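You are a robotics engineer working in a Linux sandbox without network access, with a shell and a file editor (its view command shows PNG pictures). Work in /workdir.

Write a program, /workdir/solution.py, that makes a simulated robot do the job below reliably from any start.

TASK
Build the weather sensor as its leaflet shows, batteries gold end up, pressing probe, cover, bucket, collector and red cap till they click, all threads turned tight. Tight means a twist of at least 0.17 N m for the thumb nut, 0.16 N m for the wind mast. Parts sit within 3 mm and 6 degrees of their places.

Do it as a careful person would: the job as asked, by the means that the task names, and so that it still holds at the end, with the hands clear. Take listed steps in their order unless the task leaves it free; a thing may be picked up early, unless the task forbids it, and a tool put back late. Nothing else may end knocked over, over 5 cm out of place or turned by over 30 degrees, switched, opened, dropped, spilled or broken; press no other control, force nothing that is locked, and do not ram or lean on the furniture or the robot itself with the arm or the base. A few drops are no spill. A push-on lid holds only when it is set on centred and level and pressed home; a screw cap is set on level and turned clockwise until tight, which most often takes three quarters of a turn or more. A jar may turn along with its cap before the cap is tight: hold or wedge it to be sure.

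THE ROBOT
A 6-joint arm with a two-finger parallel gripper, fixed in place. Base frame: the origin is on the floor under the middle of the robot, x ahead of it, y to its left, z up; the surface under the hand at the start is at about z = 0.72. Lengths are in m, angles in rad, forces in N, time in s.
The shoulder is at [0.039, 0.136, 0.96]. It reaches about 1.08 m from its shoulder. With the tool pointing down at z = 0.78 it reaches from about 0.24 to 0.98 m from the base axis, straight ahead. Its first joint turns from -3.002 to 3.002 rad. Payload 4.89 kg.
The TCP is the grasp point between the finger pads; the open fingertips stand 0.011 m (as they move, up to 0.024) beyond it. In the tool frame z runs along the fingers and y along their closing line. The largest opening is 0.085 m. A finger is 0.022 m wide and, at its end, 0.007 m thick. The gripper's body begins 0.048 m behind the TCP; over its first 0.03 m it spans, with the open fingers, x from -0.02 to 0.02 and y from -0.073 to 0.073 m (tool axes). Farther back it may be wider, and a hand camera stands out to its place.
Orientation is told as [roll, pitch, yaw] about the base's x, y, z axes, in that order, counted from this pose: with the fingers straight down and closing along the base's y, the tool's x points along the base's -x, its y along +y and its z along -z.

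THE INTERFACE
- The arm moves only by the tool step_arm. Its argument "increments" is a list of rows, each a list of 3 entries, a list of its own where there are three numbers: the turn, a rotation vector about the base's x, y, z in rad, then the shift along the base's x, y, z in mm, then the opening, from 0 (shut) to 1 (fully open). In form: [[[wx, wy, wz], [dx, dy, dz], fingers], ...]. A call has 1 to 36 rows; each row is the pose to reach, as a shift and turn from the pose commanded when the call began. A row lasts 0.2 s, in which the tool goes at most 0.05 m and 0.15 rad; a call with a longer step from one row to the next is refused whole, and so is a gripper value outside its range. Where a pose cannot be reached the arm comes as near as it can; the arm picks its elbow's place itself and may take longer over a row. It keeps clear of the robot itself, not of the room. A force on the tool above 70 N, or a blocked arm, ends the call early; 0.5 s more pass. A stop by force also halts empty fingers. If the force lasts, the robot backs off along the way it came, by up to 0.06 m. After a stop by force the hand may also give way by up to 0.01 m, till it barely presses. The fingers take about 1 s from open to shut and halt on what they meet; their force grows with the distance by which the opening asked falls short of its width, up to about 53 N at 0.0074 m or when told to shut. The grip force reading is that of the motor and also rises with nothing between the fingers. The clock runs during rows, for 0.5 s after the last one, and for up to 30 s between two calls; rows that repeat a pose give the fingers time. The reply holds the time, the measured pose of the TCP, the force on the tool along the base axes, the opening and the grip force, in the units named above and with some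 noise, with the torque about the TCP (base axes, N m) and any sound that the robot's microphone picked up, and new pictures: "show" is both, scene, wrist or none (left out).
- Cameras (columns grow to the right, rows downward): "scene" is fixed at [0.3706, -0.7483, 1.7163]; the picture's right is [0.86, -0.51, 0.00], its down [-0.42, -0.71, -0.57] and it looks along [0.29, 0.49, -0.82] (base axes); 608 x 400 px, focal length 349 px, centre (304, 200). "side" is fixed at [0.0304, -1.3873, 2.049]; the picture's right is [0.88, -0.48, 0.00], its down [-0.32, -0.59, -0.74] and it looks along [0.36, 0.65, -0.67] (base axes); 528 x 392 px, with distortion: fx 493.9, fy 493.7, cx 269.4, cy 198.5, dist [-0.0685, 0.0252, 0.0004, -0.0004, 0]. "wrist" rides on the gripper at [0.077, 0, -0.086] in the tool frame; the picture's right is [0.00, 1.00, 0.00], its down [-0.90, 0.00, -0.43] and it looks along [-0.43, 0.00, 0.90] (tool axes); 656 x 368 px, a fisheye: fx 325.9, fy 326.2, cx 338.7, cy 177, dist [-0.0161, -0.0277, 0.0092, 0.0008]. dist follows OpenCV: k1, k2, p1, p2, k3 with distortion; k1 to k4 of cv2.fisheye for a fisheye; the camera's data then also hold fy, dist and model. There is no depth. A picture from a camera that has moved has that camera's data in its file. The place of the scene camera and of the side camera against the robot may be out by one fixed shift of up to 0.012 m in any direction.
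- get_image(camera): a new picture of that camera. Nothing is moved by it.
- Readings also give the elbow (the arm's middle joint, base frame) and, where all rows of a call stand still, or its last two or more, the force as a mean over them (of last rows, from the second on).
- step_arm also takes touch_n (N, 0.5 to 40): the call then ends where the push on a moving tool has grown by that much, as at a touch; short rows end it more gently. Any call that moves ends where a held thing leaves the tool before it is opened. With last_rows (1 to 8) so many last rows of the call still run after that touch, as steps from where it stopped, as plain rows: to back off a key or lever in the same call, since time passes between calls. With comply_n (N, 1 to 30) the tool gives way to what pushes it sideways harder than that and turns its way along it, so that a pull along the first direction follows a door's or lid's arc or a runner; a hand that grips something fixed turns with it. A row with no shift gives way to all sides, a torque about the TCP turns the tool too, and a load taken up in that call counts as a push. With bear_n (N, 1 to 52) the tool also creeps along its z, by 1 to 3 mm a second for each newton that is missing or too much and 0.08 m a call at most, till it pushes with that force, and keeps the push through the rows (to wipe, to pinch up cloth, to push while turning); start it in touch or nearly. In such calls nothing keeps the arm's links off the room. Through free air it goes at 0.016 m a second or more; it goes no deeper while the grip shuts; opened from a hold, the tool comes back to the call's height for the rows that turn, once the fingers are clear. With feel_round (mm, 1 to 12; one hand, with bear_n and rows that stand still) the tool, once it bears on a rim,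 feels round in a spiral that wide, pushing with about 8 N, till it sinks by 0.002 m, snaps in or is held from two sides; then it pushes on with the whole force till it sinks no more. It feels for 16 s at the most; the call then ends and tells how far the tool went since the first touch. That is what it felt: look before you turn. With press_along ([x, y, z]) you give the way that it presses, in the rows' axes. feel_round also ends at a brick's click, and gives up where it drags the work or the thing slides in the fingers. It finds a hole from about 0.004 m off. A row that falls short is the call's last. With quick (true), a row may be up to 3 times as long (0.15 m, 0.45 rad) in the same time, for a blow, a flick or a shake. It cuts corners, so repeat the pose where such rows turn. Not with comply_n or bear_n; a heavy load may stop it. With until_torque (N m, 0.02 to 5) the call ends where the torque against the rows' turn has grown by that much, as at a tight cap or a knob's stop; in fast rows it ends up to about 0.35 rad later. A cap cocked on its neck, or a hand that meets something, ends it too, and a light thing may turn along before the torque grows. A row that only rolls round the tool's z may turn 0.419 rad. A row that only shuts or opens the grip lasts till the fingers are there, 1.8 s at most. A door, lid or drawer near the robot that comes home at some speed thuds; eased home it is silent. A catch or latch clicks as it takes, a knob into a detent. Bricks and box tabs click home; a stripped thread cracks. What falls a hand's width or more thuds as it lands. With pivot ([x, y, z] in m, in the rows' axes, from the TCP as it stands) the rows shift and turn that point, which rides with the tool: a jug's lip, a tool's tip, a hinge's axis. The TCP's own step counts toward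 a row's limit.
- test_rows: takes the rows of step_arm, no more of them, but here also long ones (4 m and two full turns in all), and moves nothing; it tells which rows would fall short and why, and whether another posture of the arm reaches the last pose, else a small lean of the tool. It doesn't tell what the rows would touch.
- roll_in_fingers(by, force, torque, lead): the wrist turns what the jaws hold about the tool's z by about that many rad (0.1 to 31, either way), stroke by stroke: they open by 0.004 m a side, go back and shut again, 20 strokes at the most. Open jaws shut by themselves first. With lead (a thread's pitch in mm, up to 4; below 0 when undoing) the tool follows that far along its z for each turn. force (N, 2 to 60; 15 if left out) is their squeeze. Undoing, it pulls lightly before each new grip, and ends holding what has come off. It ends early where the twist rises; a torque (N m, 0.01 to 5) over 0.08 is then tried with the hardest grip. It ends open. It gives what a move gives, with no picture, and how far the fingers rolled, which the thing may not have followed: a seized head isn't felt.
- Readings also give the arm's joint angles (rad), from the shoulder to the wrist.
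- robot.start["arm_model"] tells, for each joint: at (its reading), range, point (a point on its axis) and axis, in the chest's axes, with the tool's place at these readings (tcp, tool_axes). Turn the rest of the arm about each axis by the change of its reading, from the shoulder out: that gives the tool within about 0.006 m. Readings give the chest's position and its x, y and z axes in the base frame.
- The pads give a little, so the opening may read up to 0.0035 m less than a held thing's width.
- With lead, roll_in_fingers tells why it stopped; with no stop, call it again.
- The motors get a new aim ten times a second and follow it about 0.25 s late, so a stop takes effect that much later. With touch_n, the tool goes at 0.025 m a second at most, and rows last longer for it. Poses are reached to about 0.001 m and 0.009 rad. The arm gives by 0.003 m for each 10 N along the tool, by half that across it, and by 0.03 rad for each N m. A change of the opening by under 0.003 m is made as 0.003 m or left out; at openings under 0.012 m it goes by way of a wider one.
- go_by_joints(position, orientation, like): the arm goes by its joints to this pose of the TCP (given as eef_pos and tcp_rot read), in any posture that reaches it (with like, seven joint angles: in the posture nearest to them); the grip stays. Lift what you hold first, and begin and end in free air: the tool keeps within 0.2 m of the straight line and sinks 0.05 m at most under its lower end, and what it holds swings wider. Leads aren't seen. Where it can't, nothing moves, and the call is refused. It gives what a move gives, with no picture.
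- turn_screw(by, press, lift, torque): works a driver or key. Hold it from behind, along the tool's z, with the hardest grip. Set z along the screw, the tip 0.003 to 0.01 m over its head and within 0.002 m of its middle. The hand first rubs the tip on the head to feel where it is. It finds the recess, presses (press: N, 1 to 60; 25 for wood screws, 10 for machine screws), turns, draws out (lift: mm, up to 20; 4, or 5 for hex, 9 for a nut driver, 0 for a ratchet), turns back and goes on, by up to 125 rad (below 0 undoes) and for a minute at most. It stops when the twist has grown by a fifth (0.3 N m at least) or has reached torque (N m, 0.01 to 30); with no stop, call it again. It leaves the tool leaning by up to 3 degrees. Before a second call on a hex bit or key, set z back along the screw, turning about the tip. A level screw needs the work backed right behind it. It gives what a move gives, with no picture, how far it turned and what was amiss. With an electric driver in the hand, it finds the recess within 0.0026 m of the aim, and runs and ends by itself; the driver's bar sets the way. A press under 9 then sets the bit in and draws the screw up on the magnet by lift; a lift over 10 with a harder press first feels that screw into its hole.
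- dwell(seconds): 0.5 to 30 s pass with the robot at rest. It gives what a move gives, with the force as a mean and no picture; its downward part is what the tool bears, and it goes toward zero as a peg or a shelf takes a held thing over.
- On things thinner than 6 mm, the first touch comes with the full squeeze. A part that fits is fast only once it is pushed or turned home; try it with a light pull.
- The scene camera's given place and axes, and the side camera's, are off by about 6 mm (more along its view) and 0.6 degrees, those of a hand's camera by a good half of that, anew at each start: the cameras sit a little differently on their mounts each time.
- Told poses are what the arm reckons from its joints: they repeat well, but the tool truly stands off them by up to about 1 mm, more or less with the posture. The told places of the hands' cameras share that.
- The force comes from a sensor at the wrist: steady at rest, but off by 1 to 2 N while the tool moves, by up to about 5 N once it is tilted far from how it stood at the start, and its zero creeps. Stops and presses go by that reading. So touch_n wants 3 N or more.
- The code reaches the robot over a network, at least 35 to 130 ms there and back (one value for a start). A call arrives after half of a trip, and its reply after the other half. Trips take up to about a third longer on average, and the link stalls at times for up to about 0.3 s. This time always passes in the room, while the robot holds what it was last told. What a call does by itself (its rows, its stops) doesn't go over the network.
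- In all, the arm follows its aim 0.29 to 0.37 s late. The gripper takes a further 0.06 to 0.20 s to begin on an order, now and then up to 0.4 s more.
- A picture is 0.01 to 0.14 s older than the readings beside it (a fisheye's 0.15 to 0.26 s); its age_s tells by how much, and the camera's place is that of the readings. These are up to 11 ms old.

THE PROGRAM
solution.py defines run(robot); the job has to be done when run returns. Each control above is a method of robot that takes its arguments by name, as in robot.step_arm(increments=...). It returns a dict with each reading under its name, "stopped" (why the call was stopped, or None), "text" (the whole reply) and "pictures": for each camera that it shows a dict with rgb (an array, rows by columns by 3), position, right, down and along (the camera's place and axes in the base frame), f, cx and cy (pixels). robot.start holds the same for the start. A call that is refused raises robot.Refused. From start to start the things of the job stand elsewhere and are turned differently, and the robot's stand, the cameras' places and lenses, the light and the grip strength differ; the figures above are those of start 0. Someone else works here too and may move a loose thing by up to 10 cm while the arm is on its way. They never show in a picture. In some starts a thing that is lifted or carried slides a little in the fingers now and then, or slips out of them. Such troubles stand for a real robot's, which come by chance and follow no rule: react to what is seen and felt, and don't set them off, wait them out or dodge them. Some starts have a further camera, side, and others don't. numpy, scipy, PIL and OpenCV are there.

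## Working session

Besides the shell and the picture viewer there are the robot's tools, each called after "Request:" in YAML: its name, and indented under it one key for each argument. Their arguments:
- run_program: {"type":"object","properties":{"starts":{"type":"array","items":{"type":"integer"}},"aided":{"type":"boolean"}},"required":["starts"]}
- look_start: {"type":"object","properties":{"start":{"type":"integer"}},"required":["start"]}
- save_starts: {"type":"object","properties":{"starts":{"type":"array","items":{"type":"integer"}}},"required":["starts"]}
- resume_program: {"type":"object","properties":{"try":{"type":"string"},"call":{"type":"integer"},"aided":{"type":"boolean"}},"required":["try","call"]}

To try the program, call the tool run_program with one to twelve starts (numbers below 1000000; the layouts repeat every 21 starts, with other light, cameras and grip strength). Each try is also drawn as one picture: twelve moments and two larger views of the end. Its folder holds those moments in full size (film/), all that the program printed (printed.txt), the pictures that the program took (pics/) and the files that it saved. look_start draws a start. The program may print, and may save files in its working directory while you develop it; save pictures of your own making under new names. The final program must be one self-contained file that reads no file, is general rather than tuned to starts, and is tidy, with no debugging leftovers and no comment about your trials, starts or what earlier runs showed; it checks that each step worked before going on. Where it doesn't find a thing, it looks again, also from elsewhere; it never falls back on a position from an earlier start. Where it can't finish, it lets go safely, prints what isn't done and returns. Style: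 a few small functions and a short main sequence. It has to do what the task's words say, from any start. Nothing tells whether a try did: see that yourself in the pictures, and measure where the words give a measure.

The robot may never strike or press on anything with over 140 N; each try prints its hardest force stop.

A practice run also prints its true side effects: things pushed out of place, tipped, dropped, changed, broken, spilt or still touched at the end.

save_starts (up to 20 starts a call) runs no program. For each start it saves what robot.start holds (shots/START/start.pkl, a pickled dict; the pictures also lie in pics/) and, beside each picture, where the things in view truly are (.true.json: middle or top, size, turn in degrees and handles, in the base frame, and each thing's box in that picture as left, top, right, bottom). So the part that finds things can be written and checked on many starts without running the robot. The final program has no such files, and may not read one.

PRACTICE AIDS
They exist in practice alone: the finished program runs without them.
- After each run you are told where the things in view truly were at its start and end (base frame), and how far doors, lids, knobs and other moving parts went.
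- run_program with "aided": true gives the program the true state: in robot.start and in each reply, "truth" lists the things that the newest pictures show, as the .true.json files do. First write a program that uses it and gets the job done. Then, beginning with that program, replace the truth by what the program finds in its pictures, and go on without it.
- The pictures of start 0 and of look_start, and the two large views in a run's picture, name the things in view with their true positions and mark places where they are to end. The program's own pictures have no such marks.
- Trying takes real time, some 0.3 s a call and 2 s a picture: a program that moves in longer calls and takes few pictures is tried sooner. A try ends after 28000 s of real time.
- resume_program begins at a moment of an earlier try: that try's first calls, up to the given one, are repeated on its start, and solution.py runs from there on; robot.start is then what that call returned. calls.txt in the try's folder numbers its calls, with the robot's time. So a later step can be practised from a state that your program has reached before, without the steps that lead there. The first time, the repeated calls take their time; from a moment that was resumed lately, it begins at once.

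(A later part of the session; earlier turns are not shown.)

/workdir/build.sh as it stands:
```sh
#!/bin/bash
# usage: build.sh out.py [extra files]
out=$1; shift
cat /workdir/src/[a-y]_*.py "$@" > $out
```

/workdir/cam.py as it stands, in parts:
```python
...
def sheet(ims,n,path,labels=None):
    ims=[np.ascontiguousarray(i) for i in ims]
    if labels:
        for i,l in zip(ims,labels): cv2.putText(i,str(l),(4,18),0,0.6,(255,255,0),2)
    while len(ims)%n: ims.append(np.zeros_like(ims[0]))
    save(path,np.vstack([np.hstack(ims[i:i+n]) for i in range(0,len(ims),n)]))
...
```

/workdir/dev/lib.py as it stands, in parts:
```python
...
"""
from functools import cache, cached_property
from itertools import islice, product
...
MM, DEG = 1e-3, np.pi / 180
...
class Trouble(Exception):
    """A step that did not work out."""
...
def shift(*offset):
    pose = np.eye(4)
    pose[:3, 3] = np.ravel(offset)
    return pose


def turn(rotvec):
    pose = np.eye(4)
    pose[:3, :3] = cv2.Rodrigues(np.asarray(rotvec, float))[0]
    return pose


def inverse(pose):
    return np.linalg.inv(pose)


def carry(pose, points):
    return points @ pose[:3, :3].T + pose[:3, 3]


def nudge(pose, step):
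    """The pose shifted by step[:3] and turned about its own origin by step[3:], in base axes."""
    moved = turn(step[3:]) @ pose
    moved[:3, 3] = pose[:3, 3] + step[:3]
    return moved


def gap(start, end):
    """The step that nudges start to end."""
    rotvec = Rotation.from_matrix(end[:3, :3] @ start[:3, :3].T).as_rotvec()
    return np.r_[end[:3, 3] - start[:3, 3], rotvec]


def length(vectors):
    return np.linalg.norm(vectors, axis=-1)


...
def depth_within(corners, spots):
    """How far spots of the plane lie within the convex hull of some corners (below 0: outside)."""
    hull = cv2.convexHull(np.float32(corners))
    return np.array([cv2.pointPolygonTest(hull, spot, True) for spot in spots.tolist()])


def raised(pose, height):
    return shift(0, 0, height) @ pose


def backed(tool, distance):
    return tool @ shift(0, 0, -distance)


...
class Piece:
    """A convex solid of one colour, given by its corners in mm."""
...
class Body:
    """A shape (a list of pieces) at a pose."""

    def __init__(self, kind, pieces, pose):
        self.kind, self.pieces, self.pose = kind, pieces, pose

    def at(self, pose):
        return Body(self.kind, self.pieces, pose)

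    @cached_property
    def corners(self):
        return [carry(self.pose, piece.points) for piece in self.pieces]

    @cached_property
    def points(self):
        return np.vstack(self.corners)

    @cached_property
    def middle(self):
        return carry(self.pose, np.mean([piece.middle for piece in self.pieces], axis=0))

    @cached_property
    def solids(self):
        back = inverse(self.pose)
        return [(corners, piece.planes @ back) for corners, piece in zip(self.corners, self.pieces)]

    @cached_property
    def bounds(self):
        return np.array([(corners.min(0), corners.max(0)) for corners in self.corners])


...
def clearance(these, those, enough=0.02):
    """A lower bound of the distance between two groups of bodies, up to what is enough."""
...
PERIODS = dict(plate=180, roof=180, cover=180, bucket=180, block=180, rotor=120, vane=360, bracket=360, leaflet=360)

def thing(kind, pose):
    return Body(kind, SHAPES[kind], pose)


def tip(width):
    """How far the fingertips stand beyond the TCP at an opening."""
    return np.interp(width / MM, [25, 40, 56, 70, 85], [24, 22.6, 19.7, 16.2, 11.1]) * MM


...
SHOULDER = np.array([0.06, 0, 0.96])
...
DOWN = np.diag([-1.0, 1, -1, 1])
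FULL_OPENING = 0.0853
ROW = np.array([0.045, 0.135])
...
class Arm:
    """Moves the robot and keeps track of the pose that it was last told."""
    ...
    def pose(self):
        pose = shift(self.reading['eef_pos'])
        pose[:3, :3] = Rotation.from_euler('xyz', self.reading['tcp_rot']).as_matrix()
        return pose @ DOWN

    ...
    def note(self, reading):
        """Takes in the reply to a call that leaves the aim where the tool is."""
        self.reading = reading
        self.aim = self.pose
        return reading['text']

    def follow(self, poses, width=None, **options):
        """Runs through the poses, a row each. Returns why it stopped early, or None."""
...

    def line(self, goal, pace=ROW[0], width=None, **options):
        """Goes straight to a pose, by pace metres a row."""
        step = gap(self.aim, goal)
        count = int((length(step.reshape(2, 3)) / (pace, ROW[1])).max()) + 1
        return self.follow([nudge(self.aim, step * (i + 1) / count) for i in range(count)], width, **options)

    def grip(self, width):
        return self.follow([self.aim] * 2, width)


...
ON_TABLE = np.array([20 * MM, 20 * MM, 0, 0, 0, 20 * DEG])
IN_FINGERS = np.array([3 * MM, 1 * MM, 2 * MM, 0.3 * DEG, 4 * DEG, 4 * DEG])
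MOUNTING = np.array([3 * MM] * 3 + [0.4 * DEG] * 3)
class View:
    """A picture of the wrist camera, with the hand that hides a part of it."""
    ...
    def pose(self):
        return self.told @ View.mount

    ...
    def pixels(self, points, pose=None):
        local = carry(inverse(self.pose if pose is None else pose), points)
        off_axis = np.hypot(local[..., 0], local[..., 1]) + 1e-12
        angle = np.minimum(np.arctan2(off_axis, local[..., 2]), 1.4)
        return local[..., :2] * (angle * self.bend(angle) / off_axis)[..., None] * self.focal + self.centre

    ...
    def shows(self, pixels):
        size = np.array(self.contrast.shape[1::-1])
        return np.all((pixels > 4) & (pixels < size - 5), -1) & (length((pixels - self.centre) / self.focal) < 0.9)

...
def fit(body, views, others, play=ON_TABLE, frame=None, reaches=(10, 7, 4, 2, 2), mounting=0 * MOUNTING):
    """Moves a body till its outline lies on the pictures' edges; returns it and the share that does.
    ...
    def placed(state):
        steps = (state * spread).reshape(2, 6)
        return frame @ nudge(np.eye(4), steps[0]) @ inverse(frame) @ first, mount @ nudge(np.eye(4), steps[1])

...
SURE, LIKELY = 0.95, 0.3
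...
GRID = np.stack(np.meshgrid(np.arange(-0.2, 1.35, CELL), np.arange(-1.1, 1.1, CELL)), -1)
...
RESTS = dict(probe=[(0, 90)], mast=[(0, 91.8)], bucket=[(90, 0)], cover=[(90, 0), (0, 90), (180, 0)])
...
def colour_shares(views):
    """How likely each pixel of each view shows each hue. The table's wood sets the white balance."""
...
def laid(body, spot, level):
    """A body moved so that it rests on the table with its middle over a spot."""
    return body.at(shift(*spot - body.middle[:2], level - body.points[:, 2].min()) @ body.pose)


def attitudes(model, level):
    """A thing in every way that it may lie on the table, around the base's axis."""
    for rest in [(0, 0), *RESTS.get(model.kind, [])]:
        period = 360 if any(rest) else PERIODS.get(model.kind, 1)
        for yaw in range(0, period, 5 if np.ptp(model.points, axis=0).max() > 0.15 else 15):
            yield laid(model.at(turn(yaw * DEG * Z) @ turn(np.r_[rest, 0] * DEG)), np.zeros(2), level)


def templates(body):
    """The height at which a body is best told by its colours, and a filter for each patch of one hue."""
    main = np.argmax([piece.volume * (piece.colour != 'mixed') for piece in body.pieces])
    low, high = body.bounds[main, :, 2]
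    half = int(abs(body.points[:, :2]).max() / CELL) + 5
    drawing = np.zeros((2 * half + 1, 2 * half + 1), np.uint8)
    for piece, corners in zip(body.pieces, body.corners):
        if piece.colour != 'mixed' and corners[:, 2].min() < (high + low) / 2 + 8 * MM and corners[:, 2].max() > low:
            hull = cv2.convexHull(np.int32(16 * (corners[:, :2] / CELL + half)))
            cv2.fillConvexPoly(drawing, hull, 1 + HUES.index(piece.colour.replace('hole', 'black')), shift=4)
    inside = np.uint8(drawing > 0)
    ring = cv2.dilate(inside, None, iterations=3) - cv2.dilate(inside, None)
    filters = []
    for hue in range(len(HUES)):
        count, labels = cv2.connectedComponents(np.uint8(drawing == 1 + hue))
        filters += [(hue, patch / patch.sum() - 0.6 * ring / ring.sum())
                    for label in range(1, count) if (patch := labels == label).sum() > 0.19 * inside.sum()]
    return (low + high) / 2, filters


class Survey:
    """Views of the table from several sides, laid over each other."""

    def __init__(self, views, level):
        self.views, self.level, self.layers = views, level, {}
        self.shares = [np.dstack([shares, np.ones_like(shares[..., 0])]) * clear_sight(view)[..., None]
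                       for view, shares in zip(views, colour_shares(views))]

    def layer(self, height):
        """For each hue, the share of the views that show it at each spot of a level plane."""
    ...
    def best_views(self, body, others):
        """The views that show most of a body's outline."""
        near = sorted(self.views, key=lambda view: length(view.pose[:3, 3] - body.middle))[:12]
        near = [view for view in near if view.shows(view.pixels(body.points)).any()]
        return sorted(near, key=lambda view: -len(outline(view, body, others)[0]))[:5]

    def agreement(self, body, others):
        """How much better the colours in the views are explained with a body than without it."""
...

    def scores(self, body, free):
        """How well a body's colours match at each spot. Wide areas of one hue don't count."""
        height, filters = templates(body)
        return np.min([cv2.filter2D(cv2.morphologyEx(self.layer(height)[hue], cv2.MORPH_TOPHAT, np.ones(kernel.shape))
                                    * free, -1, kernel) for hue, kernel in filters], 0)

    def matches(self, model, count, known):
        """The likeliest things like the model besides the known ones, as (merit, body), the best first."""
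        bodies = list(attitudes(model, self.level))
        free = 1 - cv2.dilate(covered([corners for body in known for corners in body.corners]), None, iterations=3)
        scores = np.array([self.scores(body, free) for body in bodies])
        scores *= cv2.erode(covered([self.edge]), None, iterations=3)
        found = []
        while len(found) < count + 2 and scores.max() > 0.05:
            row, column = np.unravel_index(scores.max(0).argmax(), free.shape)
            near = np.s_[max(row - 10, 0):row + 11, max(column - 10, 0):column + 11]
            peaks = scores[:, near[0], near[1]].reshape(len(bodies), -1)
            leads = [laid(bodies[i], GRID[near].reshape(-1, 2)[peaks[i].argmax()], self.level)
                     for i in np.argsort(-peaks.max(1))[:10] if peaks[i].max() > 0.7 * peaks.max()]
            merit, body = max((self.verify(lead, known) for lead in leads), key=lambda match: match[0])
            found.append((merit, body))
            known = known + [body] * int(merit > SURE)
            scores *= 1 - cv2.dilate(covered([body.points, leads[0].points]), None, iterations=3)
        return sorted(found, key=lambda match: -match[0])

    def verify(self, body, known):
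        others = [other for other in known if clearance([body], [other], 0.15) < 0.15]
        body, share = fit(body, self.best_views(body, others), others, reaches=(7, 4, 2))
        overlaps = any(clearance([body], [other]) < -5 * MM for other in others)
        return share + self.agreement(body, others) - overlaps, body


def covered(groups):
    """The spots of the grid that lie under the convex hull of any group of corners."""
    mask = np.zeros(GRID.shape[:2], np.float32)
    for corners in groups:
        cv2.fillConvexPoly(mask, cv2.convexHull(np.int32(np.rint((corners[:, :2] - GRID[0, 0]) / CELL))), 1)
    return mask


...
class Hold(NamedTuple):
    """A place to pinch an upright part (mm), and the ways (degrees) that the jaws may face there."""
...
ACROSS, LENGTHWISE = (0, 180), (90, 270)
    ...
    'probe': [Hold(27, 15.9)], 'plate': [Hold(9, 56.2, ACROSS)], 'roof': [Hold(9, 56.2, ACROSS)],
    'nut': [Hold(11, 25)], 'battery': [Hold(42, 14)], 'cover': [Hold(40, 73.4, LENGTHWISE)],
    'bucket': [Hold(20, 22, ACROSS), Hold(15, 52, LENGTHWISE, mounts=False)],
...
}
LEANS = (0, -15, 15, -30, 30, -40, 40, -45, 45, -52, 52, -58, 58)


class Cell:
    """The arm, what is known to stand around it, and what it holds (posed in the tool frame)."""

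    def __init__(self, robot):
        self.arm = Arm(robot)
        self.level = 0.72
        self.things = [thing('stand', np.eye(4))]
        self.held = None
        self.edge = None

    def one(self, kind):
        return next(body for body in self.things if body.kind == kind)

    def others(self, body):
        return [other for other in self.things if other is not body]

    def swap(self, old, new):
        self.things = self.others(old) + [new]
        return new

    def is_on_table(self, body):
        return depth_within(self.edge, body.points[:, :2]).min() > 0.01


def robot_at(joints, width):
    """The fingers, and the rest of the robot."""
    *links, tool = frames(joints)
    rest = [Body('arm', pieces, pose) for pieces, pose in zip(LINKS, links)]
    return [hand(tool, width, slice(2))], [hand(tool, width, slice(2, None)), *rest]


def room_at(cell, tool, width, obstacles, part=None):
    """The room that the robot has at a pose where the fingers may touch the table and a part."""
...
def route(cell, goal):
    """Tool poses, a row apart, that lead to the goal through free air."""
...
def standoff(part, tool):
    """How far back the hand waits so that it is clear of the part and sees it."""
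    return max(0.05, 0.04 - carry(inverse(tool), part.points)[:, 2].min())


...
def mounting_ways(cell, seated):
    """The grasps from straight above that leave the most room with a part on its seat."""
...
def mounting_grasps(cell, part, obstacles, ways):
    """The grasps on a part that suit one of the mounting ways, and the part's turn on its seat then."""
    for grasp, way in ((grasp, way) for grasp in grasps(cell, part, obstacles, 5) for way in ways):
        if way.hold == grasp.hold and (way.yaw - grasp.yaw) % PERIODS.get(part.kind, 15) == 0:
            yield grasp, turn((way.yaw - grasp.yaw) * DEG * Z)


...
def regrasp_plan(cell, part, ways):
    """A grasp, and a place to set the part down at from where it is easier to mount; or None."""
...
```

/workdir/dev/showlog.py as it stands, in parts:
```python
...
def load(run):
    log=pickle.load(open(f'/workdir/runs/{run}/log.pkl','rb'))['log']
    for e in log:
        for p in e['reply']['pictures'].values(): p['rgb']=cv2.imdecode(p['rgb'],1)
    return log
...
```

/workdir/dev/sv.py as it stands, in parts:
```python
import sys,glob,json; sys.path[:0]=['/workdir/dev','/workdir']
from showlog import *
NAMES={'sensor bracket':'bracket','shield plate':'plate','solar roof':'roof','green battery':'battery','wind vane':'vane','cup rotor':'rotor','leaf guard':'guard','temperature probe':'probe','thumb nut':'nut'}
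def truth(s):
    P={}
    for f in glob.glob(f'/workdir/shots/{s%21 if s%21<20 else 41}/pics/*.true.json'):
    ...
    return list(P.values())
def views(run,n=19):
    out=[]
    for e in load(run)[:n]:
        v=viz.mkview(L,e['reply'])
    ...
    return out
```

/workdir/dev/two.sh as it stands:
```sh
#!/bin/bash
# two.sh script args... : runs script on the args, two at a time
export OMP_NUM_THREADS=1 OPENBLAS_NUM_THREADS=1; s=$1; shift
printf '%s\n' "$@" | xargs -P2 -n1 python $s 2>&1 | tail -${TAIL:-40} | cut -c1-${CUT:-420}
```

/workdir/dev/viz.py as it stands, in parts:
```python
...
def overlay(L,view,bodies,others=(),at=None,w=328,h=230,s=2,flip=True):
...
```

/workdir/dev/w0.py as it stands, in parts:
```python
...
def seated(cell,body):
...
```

View /workdir/v/a.png

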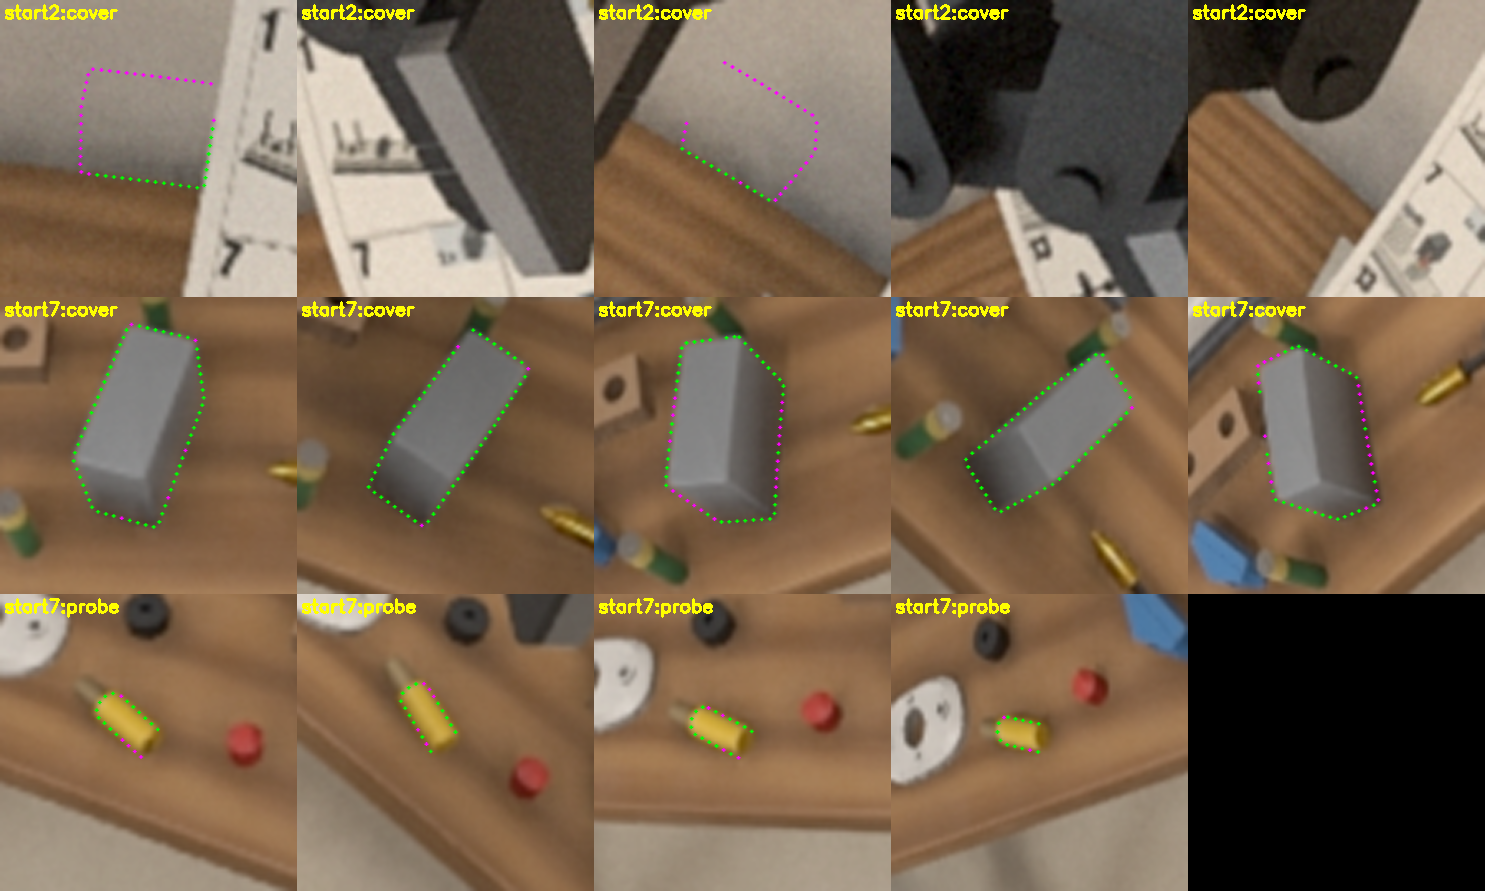

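```bash
cd /workdir && cat > dev/d2.py <<'E'
import sys; sys.path.insert(0,'/workdir/dev')
from sv import *
W=pickle.load(open('/workdir/v/world2.pkl','rb')); View.mount=W['mount']; V=views('014_start2'); S=Survey(V,.72)
known=[thing(*t) for t in W['things'] if t[0] not in('cover','battery','block')]
ov=S.verify
def ver(b,k):
    m,n=ov(b,k); print('  ',b.middle.round(3),b.pose[:3,2].round(2),b.pose[:3,0].round(2),round(m,2),n.middle.round(3)); return m,n
S.verify=ver
F=S.matches(thing('cover',np.eye(4)),1,known)
ims=[viz.overlay(L,v,[],at=[.49,-.38,.74],w=110,h=110,s=2.7) for v in sorted([v for v in V if v.shows(v.pixels(np.array([[.49,-.38,.74]]))).all()],key=lambda v:length(v.pose[:3,3]-[.49,-.38,.74]))[:5]]
K.sheet(ims,5,'/workdir/v/a.png',['']*5)
E
python dev/d2.py
```

```text
   [1.108 0.121 0.757] [0. 1. 0.] [ 0.  0. -1.] 0.64 [1.14  0.12  0.757]
   [1.108 0.151 0.757] [-0. -1.  0.] [-0. -0. -1.] 0.56 [1.14  0.149 0.757]
   [1.102 0.124 0.757] [0.26 0.97 0.  ] [ 0.  0. -1.] 0.11 [1.104 0.124 0.757]
   [1.102 0.151 0.757] [ 0.26 -0.97  0.  ] [ 0. -0. -1.] 0.18 [1.111 0.151 0.757]
   [1.111 0.151 0.757] [-0.26 -0.97  0.  ] [-0. -0. -1.] 0.36 [1.139 0.153 0.757]
   [1.111 0.124 0.757] [-0.26  0.97  0.  ] [-0.  0. -1.] 0.62 [1.141 0.121 0.757]
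   [1.114 0.145 0.734] [0. 0. 1.] [0. 1. 0.] 0.71 [1.14  0.143 0.734]
   [1.114 0.145 0.762] [ 0. -0. -1.] [0. 1. 0.] 0.59 [1.14  0.144 0.762]
   [1.114 0.145 0.762] [-0.  0. -1.] [-0. -1.  0.] 0.59 [1.14  0.144 0.762]
   [1.114 0.124 0.757] [-0.5   0.87  0.  ] [-0.  0. -1.] 0.57 [1.141 0.118 0.757]
   [ 0.499 -0.374  0.757] [0.71 0.71 0.  ] [ 0.  0. -1.] 0.22 [ 0.503 -0.377  0.757]
   [ 0.52  -0.356  0.757] [-0.71 -0.71  0.  ] [-0. -0. -1.] 0.2 [ 0.527 -0.361  0.757]
   [ 0.517 -0.356  0.757] [-0.5  -0.87  0.  ] [-0. -0. -1.] 0.11 [ 0.519 -0.354  0.757]
   [ 0.502 -0.38   0.757] [0.5  0.87 0.  ] [ 0.  0. -1.] 0.19 [ 0.504 -0.384  0.757]
   [ 0.499 -0.374  0.757] [0.87 0.5  0.  ] [ 0.  0. -1.] 0.25 [ 0.505 -0.378  0.757]
   [ 0.505 -0.386  0.757] [0.26 0.97 0.  ] [ 0.  0. -1.] 0.2 [ 0.51  -0.39   0.757]
   [ 0.523 -0.359  0.757] [-0.87 -0.5   0.  ] [-0. -0. -1.] 0.19 [ 0.528 -0.363  0.757]
   [ 0.511 -0.359  0.757] [-0.26 -0.97  0.  ] [-0. -0. -1.] 0.2 [ 0.519 -0.363  0.757]
   [ 0.511 -0.362  0.757] [-0. -1.  0.] [-0. -0. -1.] 0.28 [ 0.514 -0.36   0.757]
   [ 0.508 -0.362  0.757] [ 0.26 -0.97  0.  ] [ 0. -0. -1.] 0.28 [ 0.511 -0.36   0.757]
   [1.111 0.238 0.757] [0. 1. 0.] [ 0.  0. -1.] 0.33 [1.138 0.238 0.757]
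   [1.111 0.265 0.757] [-0. -1.  0.] [-0. -0. -1.] 0.27 [1.135 0.272 0.757]
   [1.105 0.268 0.757] [ 0.26 -0.97  0.  ] [ 0. -0. -1.] 0.23 [1.13  0.274 0.757]
   [1.111 0.238 0.757] [-0.26  0.97  0.  ] [-0.  0. -1.] 0.24 [1.137 0.249 0.757]
   [1.105 0.238 0.757] [0.26 0.97 0.  ] [ 0.  0. -1.] -0.02 [1.108 0.235 0.757]
   [1.111 0.265 0.757] [-0.26 -0.97  0.  ] [-0. -0. -1.] 0.41 [1.139 0.265 0.757]
   [1.099 0.238 0.757] [0.5  0.87 0.  ] [ 0.  0. -1.] -0.07 [1.098 0.239 0.757]
   [1.111 0.265 0.734] [0. 0. 1.] [-0.26  0.97  0.  ] 0.43 [1.139 0.264 0.734]
   [1.111 0.265 0.762] [-0. -0. -1.] [ 0.26 -0.97  0.  ] 0.23 [1.134 0.269 0.762]
   [1.111 0.265 0.762] [ 0.  0. -1.] [-0.26  0.97  0.  ] 0.23 [1.134 0.269 0.762]
```

View /workdir/v/a.png

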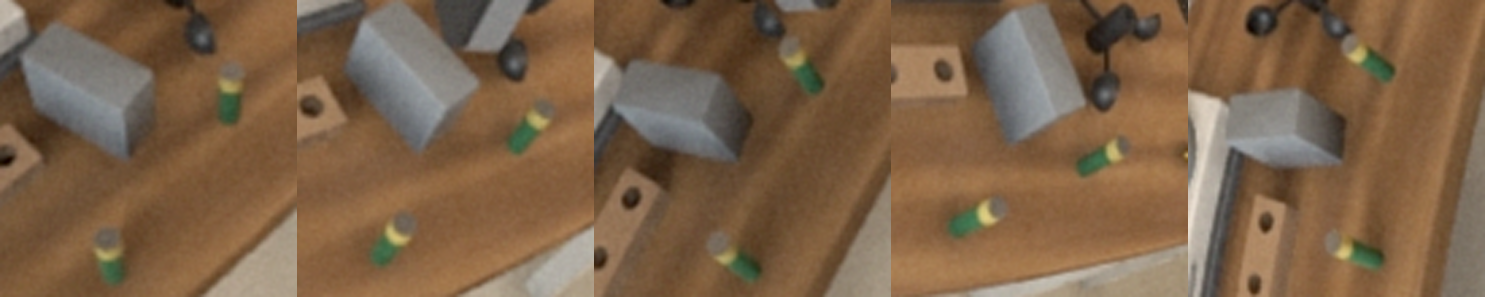

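```bash
cd /workdir && python - <<'E'
p='src/e_find.py'; s=open(p).read()
a=s.index('def attitudes('); b=s.index('def templates(')
s=s[:a]+'''def attitudes(model, level):
    """A thing in every way that it may lie around the base's axis, with the rest that it lies in."""
    for rest in [(0, 0), *RESTS.get(model.kind, [])]:
        period = 360 if any(rest) else PERIODS.get(model.kind, 1)
        for yaw in range(0, period, 5 if np.ptp(model.points, axis=0).max() > 0.15 else 15):
            yield rest, laid(model.at(turn(yaw * DEG * Z) @ turn(np.r_[rest, 0] * DEG)), np.zeros(2), level)


'''+s[b:]
a=s.index('    def scores(self'); b=s.index('def covered(')
s=s[:a]+'''    def matches(self, model, count, known):
        """The likeliest things like the model besides the known ones, as (merit, body), the best first."""
        rests, bodies = zip(*attitudes(model, self.level))
        free = 1 - cv2.dilate(covered([corners for body in known for corners in body.corners]), None, iterations=3)
        scores = np.array([np.min([cv2.filter2D(self.layer(height)[hue] * free, -1, kernel)
                                   for hue, kernel in filters], 0) for height, filters in map(templates, bodies)])
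        scores *= cv2.erode(covered([self.edge]), None, iterations=3)
        found, sure = [], []
        while len(sure) < count and len(found) < count + 5 and scores.max() > 0.05:
            near = length(GRID - GRID.reshape(-1, 2)[scores.max(0).argmax()]) < 0.03
            peaks, spots = scores[:, near].max(1), GRID[near][scores[:, near].argmax(1)]
            ranked = [i for i in np.argsort(-peaks) if peaks[i] > 0.6 * peaks.max()]
            leads = [laid(bodies[i], spots[i], self.level) for rank, i in enumerate(ranked)
                     if sum(rests[j] == rests[i] for j in ranked[:rank]) < 5]
            found.append(max((self.verify(lead, known + sure) for lead in leads), key=lambda match: match[0]))
            sure = [body for merit, body in found if merit > SURE]
            scores *= 1 - cv2.dilate(covered([found[-1][1].points, leads[0].points]), None, iterations=3)
        return sorted(found, key=lambda match: -match[0])

    def verify(self, body, known):
        """Fits a body to the views; returns its merit and the fitted body."""
        others = [other for other in known if clearance([body], [other], 0.15) < 0.15]
        body, share = fit(body, self.best_views(body, others), others, reaches=(7, 4, 2))
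        overlaps = any(clearance([body], [other]) < -5 * MM for other in others)
        astray = depth_within(self.edge, body.middle[None, :2])[0] < 0
        return share + self.agreement(body, others) - overlaps - astray, body


'''+s[b:]
open(p,'w').write(s)
E
./build.sh dev/lib.py && time dev/two.sh dev/d1.py 014_start{2,7}
```

```text
7 16 36s brac 168, leaf 148, roof 152, coll 160, plat 126, mast 147, cove 132, roto 124, guar 125, vane 118, buck 135, prob 106 ERR23, nut 131, cap 156, BATT 66, BLOC 81, block at [  67. -114.] 179
2 18 39s brac 148, leaf 155, roof 148, coll 162, plat 133, mast 117, cove 109/19, roto 112, guar 109, vane 112, buck 147, prob 113, nut 112, cap 141, BATT 65, BLOC 94, block at [  74. -111.] -180
real	0m39.919s
user	1m13.497s
sys	0m1.745s
```

```bash
cd /workdir && git init -q 2>/dev/null; printf 'runs\nshots\nv\npics\nstart0\n__pycache__\n' > .gitignore; git add -A >/dev/null 2>&1; git -c user.name=x -c user.email=x@x commit -qm state
python - <<'E'
p='src/f_plan.py'; s=open(p).read()
a=s.index('class Cell:'); b=s.index('def robot_at(')
s=s[:a]+'''class Cell:
    """The arm, the loose things, the bracket with its mounted parts, and the held part (in the tool frame)."""

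    def __init__(self, robot):
        self.arm = Arm(robot)
        self.level, self.edge, self.rounds = 0.72, None, 0
        self.loose, self.built = [], []
        self.held = self.grasp = self.source = None

    @property
    def things(self):
        return [STAND, *self.built, *self.loose]

    @property
    def bracket(self):
        return self.built[0]

    def others(self, body):
        return [other for other in self.things if other is not body]

    def replace(self, old, *new):
        self.loose = [body for body in self.loose if body is not old] + list(new)

    def move_bracket(self, pose):
        change = pose @ inverse(self.bracket.pose)
        self.built = [body.at(change @ body.pose) for body in self.built]

    def is_on_table(self, body):
        return depth_within(self.edge, body.points[:, :2]).min() > 0.01


'''+s[b:]
s=s.replace("LEANS = (","STAND = thing('stand')\nLEANS = (")
s=s.replace("'cover': [Hold(40, 73.4, LENGTHWISE)],","'cover': [Hold(40, 73.4, LENGTHWISE), Hold(40, 33.6, ACROSS, mounts=False)],")
open(p,'w').write(s)
p='src/b_shapes.py'; s=open(p).read()
s=s.replace("def thing(kind, pose):","def thing(kind, pose=np.eye(4)):")
open(p,'w').write(s)
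p='src/a_geometry.py'; s=open(p).read()
s=s.replace('''    @cached_property
    def solids(self):''','''    @cached_property
    def core(self):
        """The lowest and highest coordinates of the biggest piece that has a colour of its own."""
        return self.bounds[np.argmax([piece.volume * (piece.colour != 'mixed') for piece in self.pieces])]

    @property
    def upright(self):
        return self.pose[2, 2] > 0.98

    @cached_property
    def solids(self):''')
open(p,'w').write(s)
p='src/e_find.py'; s=open(p).read()
s=s.replace('''    main = np.argmax([piece.volume * (piece.colour != 'mixed') for piece in body.pieces])
    low, high = body.bounds[main, :, 2]
''','''    low, high = body.core[:, 2]
''')
s=s.replace('''    def __init__(self, views, level):''','''    def __init__(self, views, level, edge=None):''')
s=s.replace('''zip(views, colour_shares(views))]
''','''zip(views, colour_shares(views))]
        self.edge = self.table_edge() if edge is None else edge
''')
s=s.replace('''    @cached_property
    def edge(self):
        """The outline of the table."""
''','''    def table_edge(self):
''')
open(p,'w').write(s)
E
git mv src/g_handle.py src/h_handle.py
cat > src/g_look.py <<'E'


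# ---------------------------------------------------------------- looking around

OVERHEAD = 0.38
SEARCH_ORDER = ('leaflet', 'roof', 'collector', 'plate', 'mast', 'cover', 'rotor', 'guard', 'vane', 'bucket',
                'probe', 'nut', 'cap', 'battery', 'block')


def run_through(cell, poses, **options):
    stop = cell.arm.follow(poses, **options)
    if stop:
        raise Trouble(stop)


def travel(cell, goal, width=None):
    """Goes to a pose through free air."""
    if width is not None:
        cell.arm.asked = width
    run_through(cell, route(cell, goal))


def look(cell):
    cell.arm.follow([cell.arm.aim], show='wrist')
    return View(cell.arm.reading, cell.arm.pose)


def tour(cell, stations):
    """Pictures from those tool poses that the open hand can get to."""
    for tool in stations:
        if room_at(cell, tool, FULL_OPENING, cell.things) > 0.015:
            with suppress(Trouble):
                travel(cell, tool, FULL_OPENING)
                yield look(cell)


def overview(cell):
    """Pictures of the whole table from high above, from other places each time."""
    skew, cell.rounds = 9 * np.sin(2.0 * cell.rounds), cell.rounds + 1
    arcs = ((0.46, 10, np.linspace(77, -77, 8)), (0.70, 0, np.linspace(-90, 90, 10)))
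    centre = shift(*SHOULDER[:2], cell.level + OVERHEAD)
    return list(tour(cell, [centre @ turn((bearing + skew) * DEG * Z) @ shift(radius * X) @ turn(lean * DEG * Y) @ DOWN
                            for radius, lean, bearings in arcs for bearing in bearings]))


def facing(target, distance, heading, lean):
    """The tool pointed at a target: heading degrees off the way from the robot, leaning that way."""
    bearing = np.arctan2(*(target - SHOULDER)[1::-1]) + heading * DEG
    return backed(shift(target) @ turn(bearing * Z) @ turn(-lean * DEG * Y) @ DOWN, distance)


def find_bracket(cell, survey):
    """Finds the bracket, with all that is mounted on it."""
    model = thing('bracket')
    if cell.built:
        back = inverse(cell.bracket.pose)
        model = Body('bracket', [Piece(piece.colour, carry(back, corners) / MM) for body in cell.built
                                 for piece, corners in zip(body.pieces, body.corners)], np.eye(4))
    merit, bracket = next(iter(survey.matches(model, 1, [])), (0, None))
    if merit < SURE:
        raise Trouble('the bracket is not to be seen')
    cell.built = cell.built or [model]
    cell.move_bracket(bracket.pose)


def calibrate(cell, views):
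    """Finds the bracket, and measures on it how the camera sits on the hand and how high the table is."""
    survey = Survey(views, cell.level)
    find_bracket(cell, survey)
    cell.loose = [body for _, body in survey.matches(thing('leaflet'), 1, cell.built)[:1]]
    ends = carry(cell.bracket.pose, np.array([(-0.12, 0, 0.04), (0.12, 0, 0.04)]))
    views = views + list(tour(cell, [facing(end, 0.17, heading, 0) for end, headings in
                                     zip(ends, ((-100, 0, 100), (100, 0, -100))) for heading in headings]))
    bracket, _ = fit(cell.bracket, views, cell.loose, ON_TABLE + np.r_[3 * MM * Z, 0, 0, 0], mounting=MOUNTING)
    cell.move_bracket(bracket.pose)
    cell.level, cell.edge = bracket.pose[2, 3], survey.edge


def take_stock(cell, survey, kinds):
    """Finds the loose things of the given kinds. Clear matches come first, as they explain others away."""
    cell.loose = []
    for needed, kind in product((SURE, LIKELY), SEARCH_ORDER):
        count = kinds.count(kind) - sum(body.kind == kind for body in cell.loose)
        if count:
            matches = survey.matches(thing(kind), count, cell.built + cell.loose)[:count]
            cell.loose += [body for merit, body in matches if merit > needed]


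def inspect(cell, part):
    """Looks at a lying part from all sides to tell which end is which."""
    sides = ((-90, 15), (0, 15), (90, 15), (165, 15), (30, 45), (-30, 45), (0, 55))
    views = list(islice(tour(cell, [facing(part.middle, 0.11, *side) for side in sides]), 4))
    if not views:
        return part
    centre = shift(part.core.mean(0))
    survey = Survey(views, cell.level, cell.edge)
    merit, seen = max((survey.verify(part.at(centre @ turn(angle * Z) @ inverse(centre) @ part.pose), cell.others(part))
                       for angle in (0, np.pi)), key=lambda match: match[0])
    if merit < LIKELY:
        raise Trouble(f'the {part.kind} is not where it was')
    cell.replace(part, seen)
    return seen
E
cat > src/h_handle.py <<'E'


# ---------------------------------------------------------------- handling parts

def check_grip(cell):
    if not -4 * MM < cell.arm.width - cell.grasp.hold.width * MM < 3 * MM:
        raise Trouble(f'the {cell.held.kind} is not properly in the fingers')


def measure_held(cell, view):
    """Measures how the part sits in the fingers now."""
    check_grip(cell)
    part, share = fit(cell.held.at(view.tool @ cell.held.pose), [view], cell.things, IN_FINGERS, view.tool)
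    cell.held = part.at(inverse(view.tool) @ part.pose)
    return part


def approach(cell, part, tool, opening):
    """Goes near a part and looks at it once more; returns the part and the tool pose, both corrected."""
    travel(cell, backed(tool, standoff(part, tool)), opening)
    seen, share = fit(part, [look(cell)], cell.others(part))
    if share < 0.3:
        raise Trouble(f'the {part.kind} is not where it was')
    cell.replace(part, seen)
    return seen, seen.pose @ inverse(part.pose) @ tool


def pick(cell, part, grasp):
    arm = cell.arm
    part, tool = approach(cell, part, grasp.tool, grasp.opening)
    arm.line(backed(tool, 0.025))
    arm.line(tool, 5 * MM, touch_n=6)
    if length(gap(arm.pose, tool)[:3]) > 4 * MM:
        raise Trouble(f'the fingers cannot get at the {part.kind}')
    arm.grip(0)
    cell.replace(part)
    cell.held, cell.grasp, cell.source = part.at(inverse(tool) @ part.pose), grasp, part
    check_grip(cell)
    run_through(cell, arm.straight(backed(tool, 0.04), 0.02))


def release(cell, part, opening):
    """Lets go of a part that stands, and backs off."""
    arm = cell.arm
    arm.grip(opening)
    cell.held = None
    arm.line(backed(arm.aim, standoff(part, arm.aim)), 0.02)


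def set_down(cell, placed):
    arm = cell.arm
    travel(cell, raised(placed.pose, 0.03) @ inverse(cell.held.pose))
    measure_held(cell, look(cell))
    tool = placed.pose @ inverse(cell.held.pose)
    arm.line(raised(tool, 8 * MM), 0.01)
    arm.line(raised(tool, -4 * MM), 2 * MM, touch_n=3)
    release(cell, placed, cell.grasp.opening)
    cell.loose.append(placed)
    return placed


def fetch(cell, seated):
    """Gets a part into the fingers so that it can be mounted; returns its turn on the seat."""
    ways = mounting_ways(cell, seated)
    parts = [body for body in cell.loose if body.kind == seated.kind]
    if not parts:
        raise Trouble(f'no {seated.kind} is to be seen')
    part = min(parts, key=lambda body: (not any(mounting_grasps(cell, body, cell.others(body), ways)),
                                        length(body.middle - SHOULDER)))
    if not part.upright:
        part = inspect(cell, part)
    for _ in range(5):
        for grasp, twist in mounting_grasps(cell, part, cell.others(part), ways):
            pick(cell, part, grasp)
            return twist
        plan = regrasp_plan(cell, part, ways)
        if not plan:
            break
        pick(cell, part, plan[0])
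        part = set_down(cell, plan[1])
    raise Trouble(f'the {part.kind} cannot be taken')
E
cat > src/i_build.py <<'E'


# ---------------------------------------------------------------- mounting

class Step(NamedTuple):
    """A part, its place on the bracket, and the height of what it goes over or into (mm)."""
    kind: str
    place: tuple
    mouth: float
    yaw: float = 0.0
    clicks: bool = False
    thread: tuple = ()
    drop: float = 0.0

    def seat(self, cell):
        return cell.bracket.pose @ shift(np.array(self.place) * MM) @ turn(self.yaw * DEG * Z)


STEPS = [
    Step('probe', (-135, 0, 40), 49, clicks=True),
    Step('plate', (-135, 0, 40), 142, drop=5),
    *[Step('plate', (-135, 0, z), 142) for z in (55, 70, 85, 100)],
    Step('roof', (-135, 0, 115), 142),
    *[Step('nut', (x, 0, 129), 142, thread=(1.0, 0.25)) for x in (-169, -101)],
    *[Step('battery', (-35, y, 40), 66) for y in (0, -21, 21)],
    Step('cover', (-35, 0, 40), 90, yaw=90, clicks=True),
    Step('bucket', (135, 0, 40), 49, clicks=True),
    Step('collector', (135, 0, 40), 68, clicks=True),
    Step('guard', (135, 0, 107.4), 126),
    Step('mast', (37, 0, 40), 57, thread=(1.5, 0.22)),
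    Step('vane', (37, 0, 171), 249),
    Step('rotor', (37, 0, 197.8), 249),
    Step('cap', (37, 0, 245.2), 249, clicks=True),
]


def line_up(cell, pose):
    """Brings the held part to a pose, more exactly than one move does."""
    arm = cell.arm
    run_through(cell, arm.straight(pose @ inverse(cell.held.pose), 0.01), touch_n=8)
    for _ in range(6):
        miss = gap(arm.pose @ cell.held.pose, pose)
        if length(miss[:2]) < 0.3 * MM and abs(miss[3:]).max() < 0.4 * DEG:
            return
        aim = nudge(arm.aim, miss * (0.6, 0.6, 0, 0.4, 0.4, 0.4))
        run_through(cell, [shift(2 * MM, 2 * MM, 2 * MM) @ aim, aim])


def height_over(cell, seat):
    return (cell.arm.pose @ cell.held.pose)[2, 3] - seat[2, 3]


def slide_home(cell, step, seat):
    """Lowers the held part and feels for the way where it catches; tells whether it got to its seat."""
    arm = cell.arm
    home = (step.drop + (8 if step.thread else 3)) * MM
    for _ in range(3):
        depth = height_over(cell, seat) - (step.drop or -5) * MM
        arm.line(raised(arm.aim, -depth), 4 * MM, touch_n=5)
        check_grip(cell)
        caught = height_over(cell, seat)
        if caught > home:
            arm.follow([arm.aim] * 3, bear_n=8, feel_round=3)
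            arm.note(arm.reading)
        if height_over(cell, seat) <= home or height_over(cell, seat) > caught - 1.5 * MM:
            break
    return height_over(cell, seat) <= home


def insert(cell, step, twist):
    """Measures the held part and the bracket in one picture, and puts the part on its seat."""
    rise = (step.mouth - step.place[2]) * MM
    for _ in range(4):
        travel(cell, raised(step.seat(cell) @ twist, rise + 0.02) @ inverse(cell.held.pose))
        view = look(cell)
        part = measure_held(cell, view)
        bracket, share = fit(cell.bracket, [view], [*cell.others(cell.bracket), part], reaches=(5, 3, 2, 2))
        if share < 0.3:
            raise Trouble('the bracket is not where it was')
        cell.move_bracket(bracket.pose)
        seat = step.seat(cell) @ twist
        line_up(cell, raised(seat, rise + 3 * MM))
        if slide_home(cell, step, seat):
            return thing(step.kind, seat)
        cell.arm.line(raised(cell.arm.aim, rise + 0.015 - height_over(cell, seat)), 0.01)
    raise Trouble(f'the {step.kind} does not go on')


def press(arm):
    """Presses harder and harder till a click is heard."""
    for force in (25, 40, 52):
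        if not arm.clicked:
            arm.follow([arm.aim] * 8, bear_n=force)
            arm.note(arm.reading)


def press_with_fingertips(cell, part):
    """Presses on the top of a part, on both sides of its axis."""
    arm, top = cell.arm, part.points[part.points[:, 2] > part.points[:, 2].max() - MM]
    width = max(0, 2 * length(top[:, :2] - part.pose[:2, 3]).max() - 0.011) * (part.kind == 'collector')
    tool = shift(*part.pose[:2, 3], top[0, 2] + tip(width)) @ turn(np.arctan2(-arm.aim[0, 1], arm.aim[1, 1]) * Z) @ DOWN
    arm.line(raised(tool, 0.02), width=width)
    arm.grip(width)
    arm.line(raised(tool, -5 * MM), 4 * MM, touch_n=5)
    press(arm)
    arm.line(raised(tool, 0.04), 0.02)


def tighten(cell, part, lead, torque):
    """Turns a part on its thread till it is tight."""
    arm = cell.arm
    for _ in range(6):
        text = arm.note(arm.robot.roll_in_fingers(by=31, force=15, torque=torque, lead=lead))
        arm.asked = arm.width
        if 'rose to the torque' in text:
            return
    raise Trouble(f'the {part.kind} does not get tight')


def confirm(cell, part):
    """Checks by eye that a part sits on its seat."""
    seen, share = fit(part, [look(cell)], cell.things, np.array([3, 3, 5, 0, 0, 0]) * MM, reaches=(6, 4, 2, 2))


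def mount(cell, step):
    arm = cell.arm
    twist = fetch(cell, thing(step.kind, step.seat(cell)))
    arm.clicked = False
    part = insert(cell, step, twist)
    if step.thread:
        tighten(cell, part, *step.thread)
    elif step.clicks and not cell.grasp.hold.out:
        press(arm)
    release(cell, part, min((cell.grasp.hold.width + 8) * MM, FULL_OPENING))
    if step.clicks and not arm.clicked:
        press_with_fingertips(cell, part)
        if not arm.clicked:
            raise Trouble(f'the {step.kind} does not click')
    confirm(cell, part)
    cell.built.append(part)


def let_go(cell):
    """Puts a part that is still in the fingers back where it came from, and opens them."""
    if cell.held:
        with suppress(Trouble):
            check_grip(cell)
            set_down(cell, cell.source)
    cell.held = None


def get_bearings(cell, steps):
    """Finds the bracket and the parts that are yet to be mounted."""
    views = overview(cell)
    if cell.edge is None:
        calibrate(cell, views)
        survey = Survey(views, cell.level, cell.edge)
    else:
        survey = Survey(views, cell.level, cell.edge)
        find_bracket(cell, survey)
    take_stock(cell, survey, ['leaflet', 'block', *[step.kind for step in steps]])


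def complete(cell, steps):
    """Does the first of the steps. After a mishap it looks for everything anew and tries again."""
    for attempt in range(TRIES):
        try:
            if attempt or not cell.built:
                get_bearings(cell, steps)
            return mount(cell, steps[0])
        except Trouble as trouble:
            print(f'{steps[0].kind}: {trouble}')
            let_go(cell)
    raise Trouble('giving up')


TRIES = 4


def run(robot):
    cell, steps = Cell(robot), list(STEPS)
    cell.arm.line(raised(cell.arm.aim, cell.level + OVERHEAD - cell.arm.aim[2, 3]))
    try:
        while steps:
            complete(cell, steps)
            steps.pop(0)
    except (Trouble, robot.Refused):
        print('Not done:', ', '.join(step.kind for step in steps))
E
python - <<'E'
p='/workdir/src/a_geometry.py'; s=open(p).read()
s=s.replace("from functools import","from contextlib import suppress\nfrom functools import")
open(p,'w').write(s)
p='/workdir/src/c_arm.py'; s=open(p).read()
a=s.index('    def line(self'); b=s.index('    def grip(')
s=s[:a]+'''    def straight(self, goal, pace=ROW[0]):
        """The poses on the straight way to a goal, pace metres apart."""
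        step = gap(self.aim, goal)
        count = int((length(step.reshape(2, 3)) / (pace, ROW[1])).max()) + 1
        return [nudge(self.aim, step * (i + 1) / count) for i in range(count)]

    def line(self, goal, pace=ROW[0], **options):
        return self.follow(self.straight(goal, pace), **options)

'''+s[b:]
open(p,'w').write(s)
E
cat > dev/spy.py <<'E'


# ======== development only
import pickle, time, sys, base64, zlib, warnings, builtins, traceback
warnings.filterwarnings('ignore','Gimbal')
LOG=[]; CALLS=[0]; CELLS=[None]; CHECK={}; TRACE=[]; NOTES=[]
STD={'t','eef_pos','tcp_rot','wrist_force','mean force','wrist_torque','opening','grip_force','joint angles','elbow',"joints allow a turn about the tool's z of",'chest position','chest axes','truth'}
def trace(*a): TRACE.append(' '.join(map(str,a)))
def print(*a):
    t=' '.join(map(str,a)); trace('!!',t); NOTES.append(f'#{CALLS[0]} '+t[:70])
def show(pose): return f"({pose[0,3]*1e3:.1f},{pose[1,3]*1e3:.1f},{pose[2,3]*1e3-720:.1f}) {np.round(Rotation.from_matrix(pose[:3,:3]).as_euler('ZYX',degrees=True),1).tolist()}"
def mmdeg(g): return np.round(g*[1e3,1e3,1e3,1/DEG,1/DEG,1/DEG],1).tolist()
def caller():
    f=sys._getframe(2); names=[]
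    while f and len(names)<2:
        if f.f_code.co_name not in('follow','line','grip','call','run_through','wrapped','<module>','<genexpr>','<listcomp>'): names.append(f.f_code.co_name)
        f=f.f_back
    return '<'.join(names)
class Spy:
    def __init__(s,robot): s.robot=robot; s.start=robot.start; s.Refused=robot.Refused
    def __getattr__(s,name):
        def call(**k):
            who=caller(); cell=CELLS[0]
            try: l=getattr(s.robot,name)(**k)
            except s.Refused as e: trace('REFUSED',who,e); raise
            CALLS[0]+=1
            if 'eef_pos' in l:
                extra=[x.replace('the force on the tool changed by as much as was asked','TOUCH').split('; the commanded pose')[0][:300] for x in l['text'].split('\n') if x and x.split(':')[0] not in STD]
                opts={a:b for a,b in k.items() if a not in('increments','show')}
                if extra or opts or who.split('<')[0] not in('look','travel'):
                    p=l['eef_pos']; trace(f"  #{CALLS[0]} {who} {opts or ''} t={l['t']:.0f} ({p[0]*1e3:.1f},{p[1]*1e3:.1f},{p[2]*1e3-720:.1f}) F={np.round(l['wrist_force'],1).tolist()} Tz={l['wrist_torque'][2]} w={l['opening']*1e3:.1f} g={l['grip_force']:.0f}",*extra)
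            if l.get('pictures') and cell:
                r=dict(l); r['pictures']={n:{**p,'rgb':cv2.imencode('.png',p['rgb'])[1]} for n,p in l['pictures'].items()}
                LOG.append(dict(call=CALLS[0],tag=who,reply=r,mount=View.mount,things=[(b.kind,b.pose) for b in cell.things],held=cell.held and (cell.held.kind,cell.held.pose)))
            return l
        return call
_fit=fit
def fit(body,views,others,*a,**k):
    new,q=_fit(body,views,others,*a,**k); who=sys._getframe(1).f_code.co_name
    if who!='verify':
        g=gap(body.pose,new.pose)
        if len(a)>1 and a[1] is not None: g=(g.reshape(2,3)@a[1][:3,:3]).ravel()
        trace(f'  fit {who} {body.kind} q={q:.2f} moved {mmdeg(g)} pic {len(LOG)-1}'+(f' mount {mmdeg(gap(np.eye(4),View.mount))}' if 'mounting' in k else ''))
    return new,q
def wrap(name,before=None,after=None,space=None):
    f=getattr(space,name) if space else globals()[name]
    def wrapped(*a,**k):
        if before: before(*a,**k)
        r=f(*a,**k)
        if after: after(r,*a,**k)
        return r
    setattr(space,name,wrapped) if space else globals().__setitem__(name,wrapped)
def checkpoint(cell,tag):
    d={k:v for k,v in vars(cell).items() if k not in('arm','loose','built','held','source','grasp')}; kp=lambda b:b and (b.kind,b.pose)
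    CHECK[CALLS[0]]=dict(tag=tag,loose=[kp(b) for b in cell.loose],built=[kp(b) for b in cell.built],mount=View.mount,rest=d,asked=cell.arm.asked)
    trace(f'== {tag} {STEPS[tag].kind if tag!="end" else ""} at call {CALLS[0]} real {time.time()-T0:.0f}s cpu {time.process_time():.0f}s'); dump(False)
def restore(cell):
    c=pickle.loads(zlib.decompress(base64.b64decode(STATE))); CALLS[0]=c['call']
    cell.loose,cell.built=[[thing(*t) for t in c[k]] for k in('loose','built')]; View.mount=c['mount']; vars(cell).update(c['rest']); cell.arm.asked=c['asked']
    return c['tag']
def dump(full=True):
    open('trace.txt','w').write('\n'.join(TRACE)+'\n')
    if full: pickle.dump(dict(log=LOG,check=CHECK),open('log.pkl','wb'))
wrap('mount',lambda cell,step:checkpoint(cell,STEPS.index(step)))
wrap('matches',None,lambda r,s,m,n,k:trace('  matches',m.kind,[(round(q,2),*(b.middle[:2]*1e3).round().astype(int).tolist(),round(b.pose[2,2])) for q,b in r]),Survey)
wrap('verify',None,lambda r,s,b,k:len(s.views)<6 and trace('  verify',b.kind,round(r[0],2),show(r[1].pose),'pic',len(LOG)-1),Survey)
wrap('pick',lambda cell,part,g:trace(f' pick {part.kind} r={length(part.middle[:2]-SHOULDER[:2]):.3f} up={part.pose[2,2]:.0f} lean={np.arccos(min(1,-g.tool[2,2]))/DEG:.0f} open={g.opening*1e3:.0f} hold={g.hold.width}'))
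wrap('slide_home',None,lambda r,cell,step,seat:trace('   foot',r,mmdeg(gap(seat,cell.arm.pose@cell.held.pose))))
_run=run; _Cell=Cell
class Cell(_Cell):
    def __init__(s,robot): super().__init__(robot); CELLS[0]=s
def resumed(robot):
    cell=Cell(robot); steps=STEPS[restore(cell):LAST]
    while steps: complete(cell,STEPS[STEPS.index(steps[0]):]); steps.pop(0)
def run(robot):
    try: (resumed if STATE else _run)(Spy(robot))
    except Exception as e: trace(traceback.format_exc()); NOTES.append('CRASH '+repr(e)[:100])
    finally:
        checkpoint(CELLS[0],'end'); dump(); builtins.print(f'built {len(CELLS[0].built)-1}/20',*NOTES[-7:],sep='; ')
T0=time.time(); STATE=None; LAST=None
E
./build.sh dev/lib.py; ./build.sh solution.py dev/spy.py; python -c "import solution"; python -m pyflakes dev/lib.py 2>/dev/null | head
```

```text
bash: git: command not found
bash: git: command not found
```

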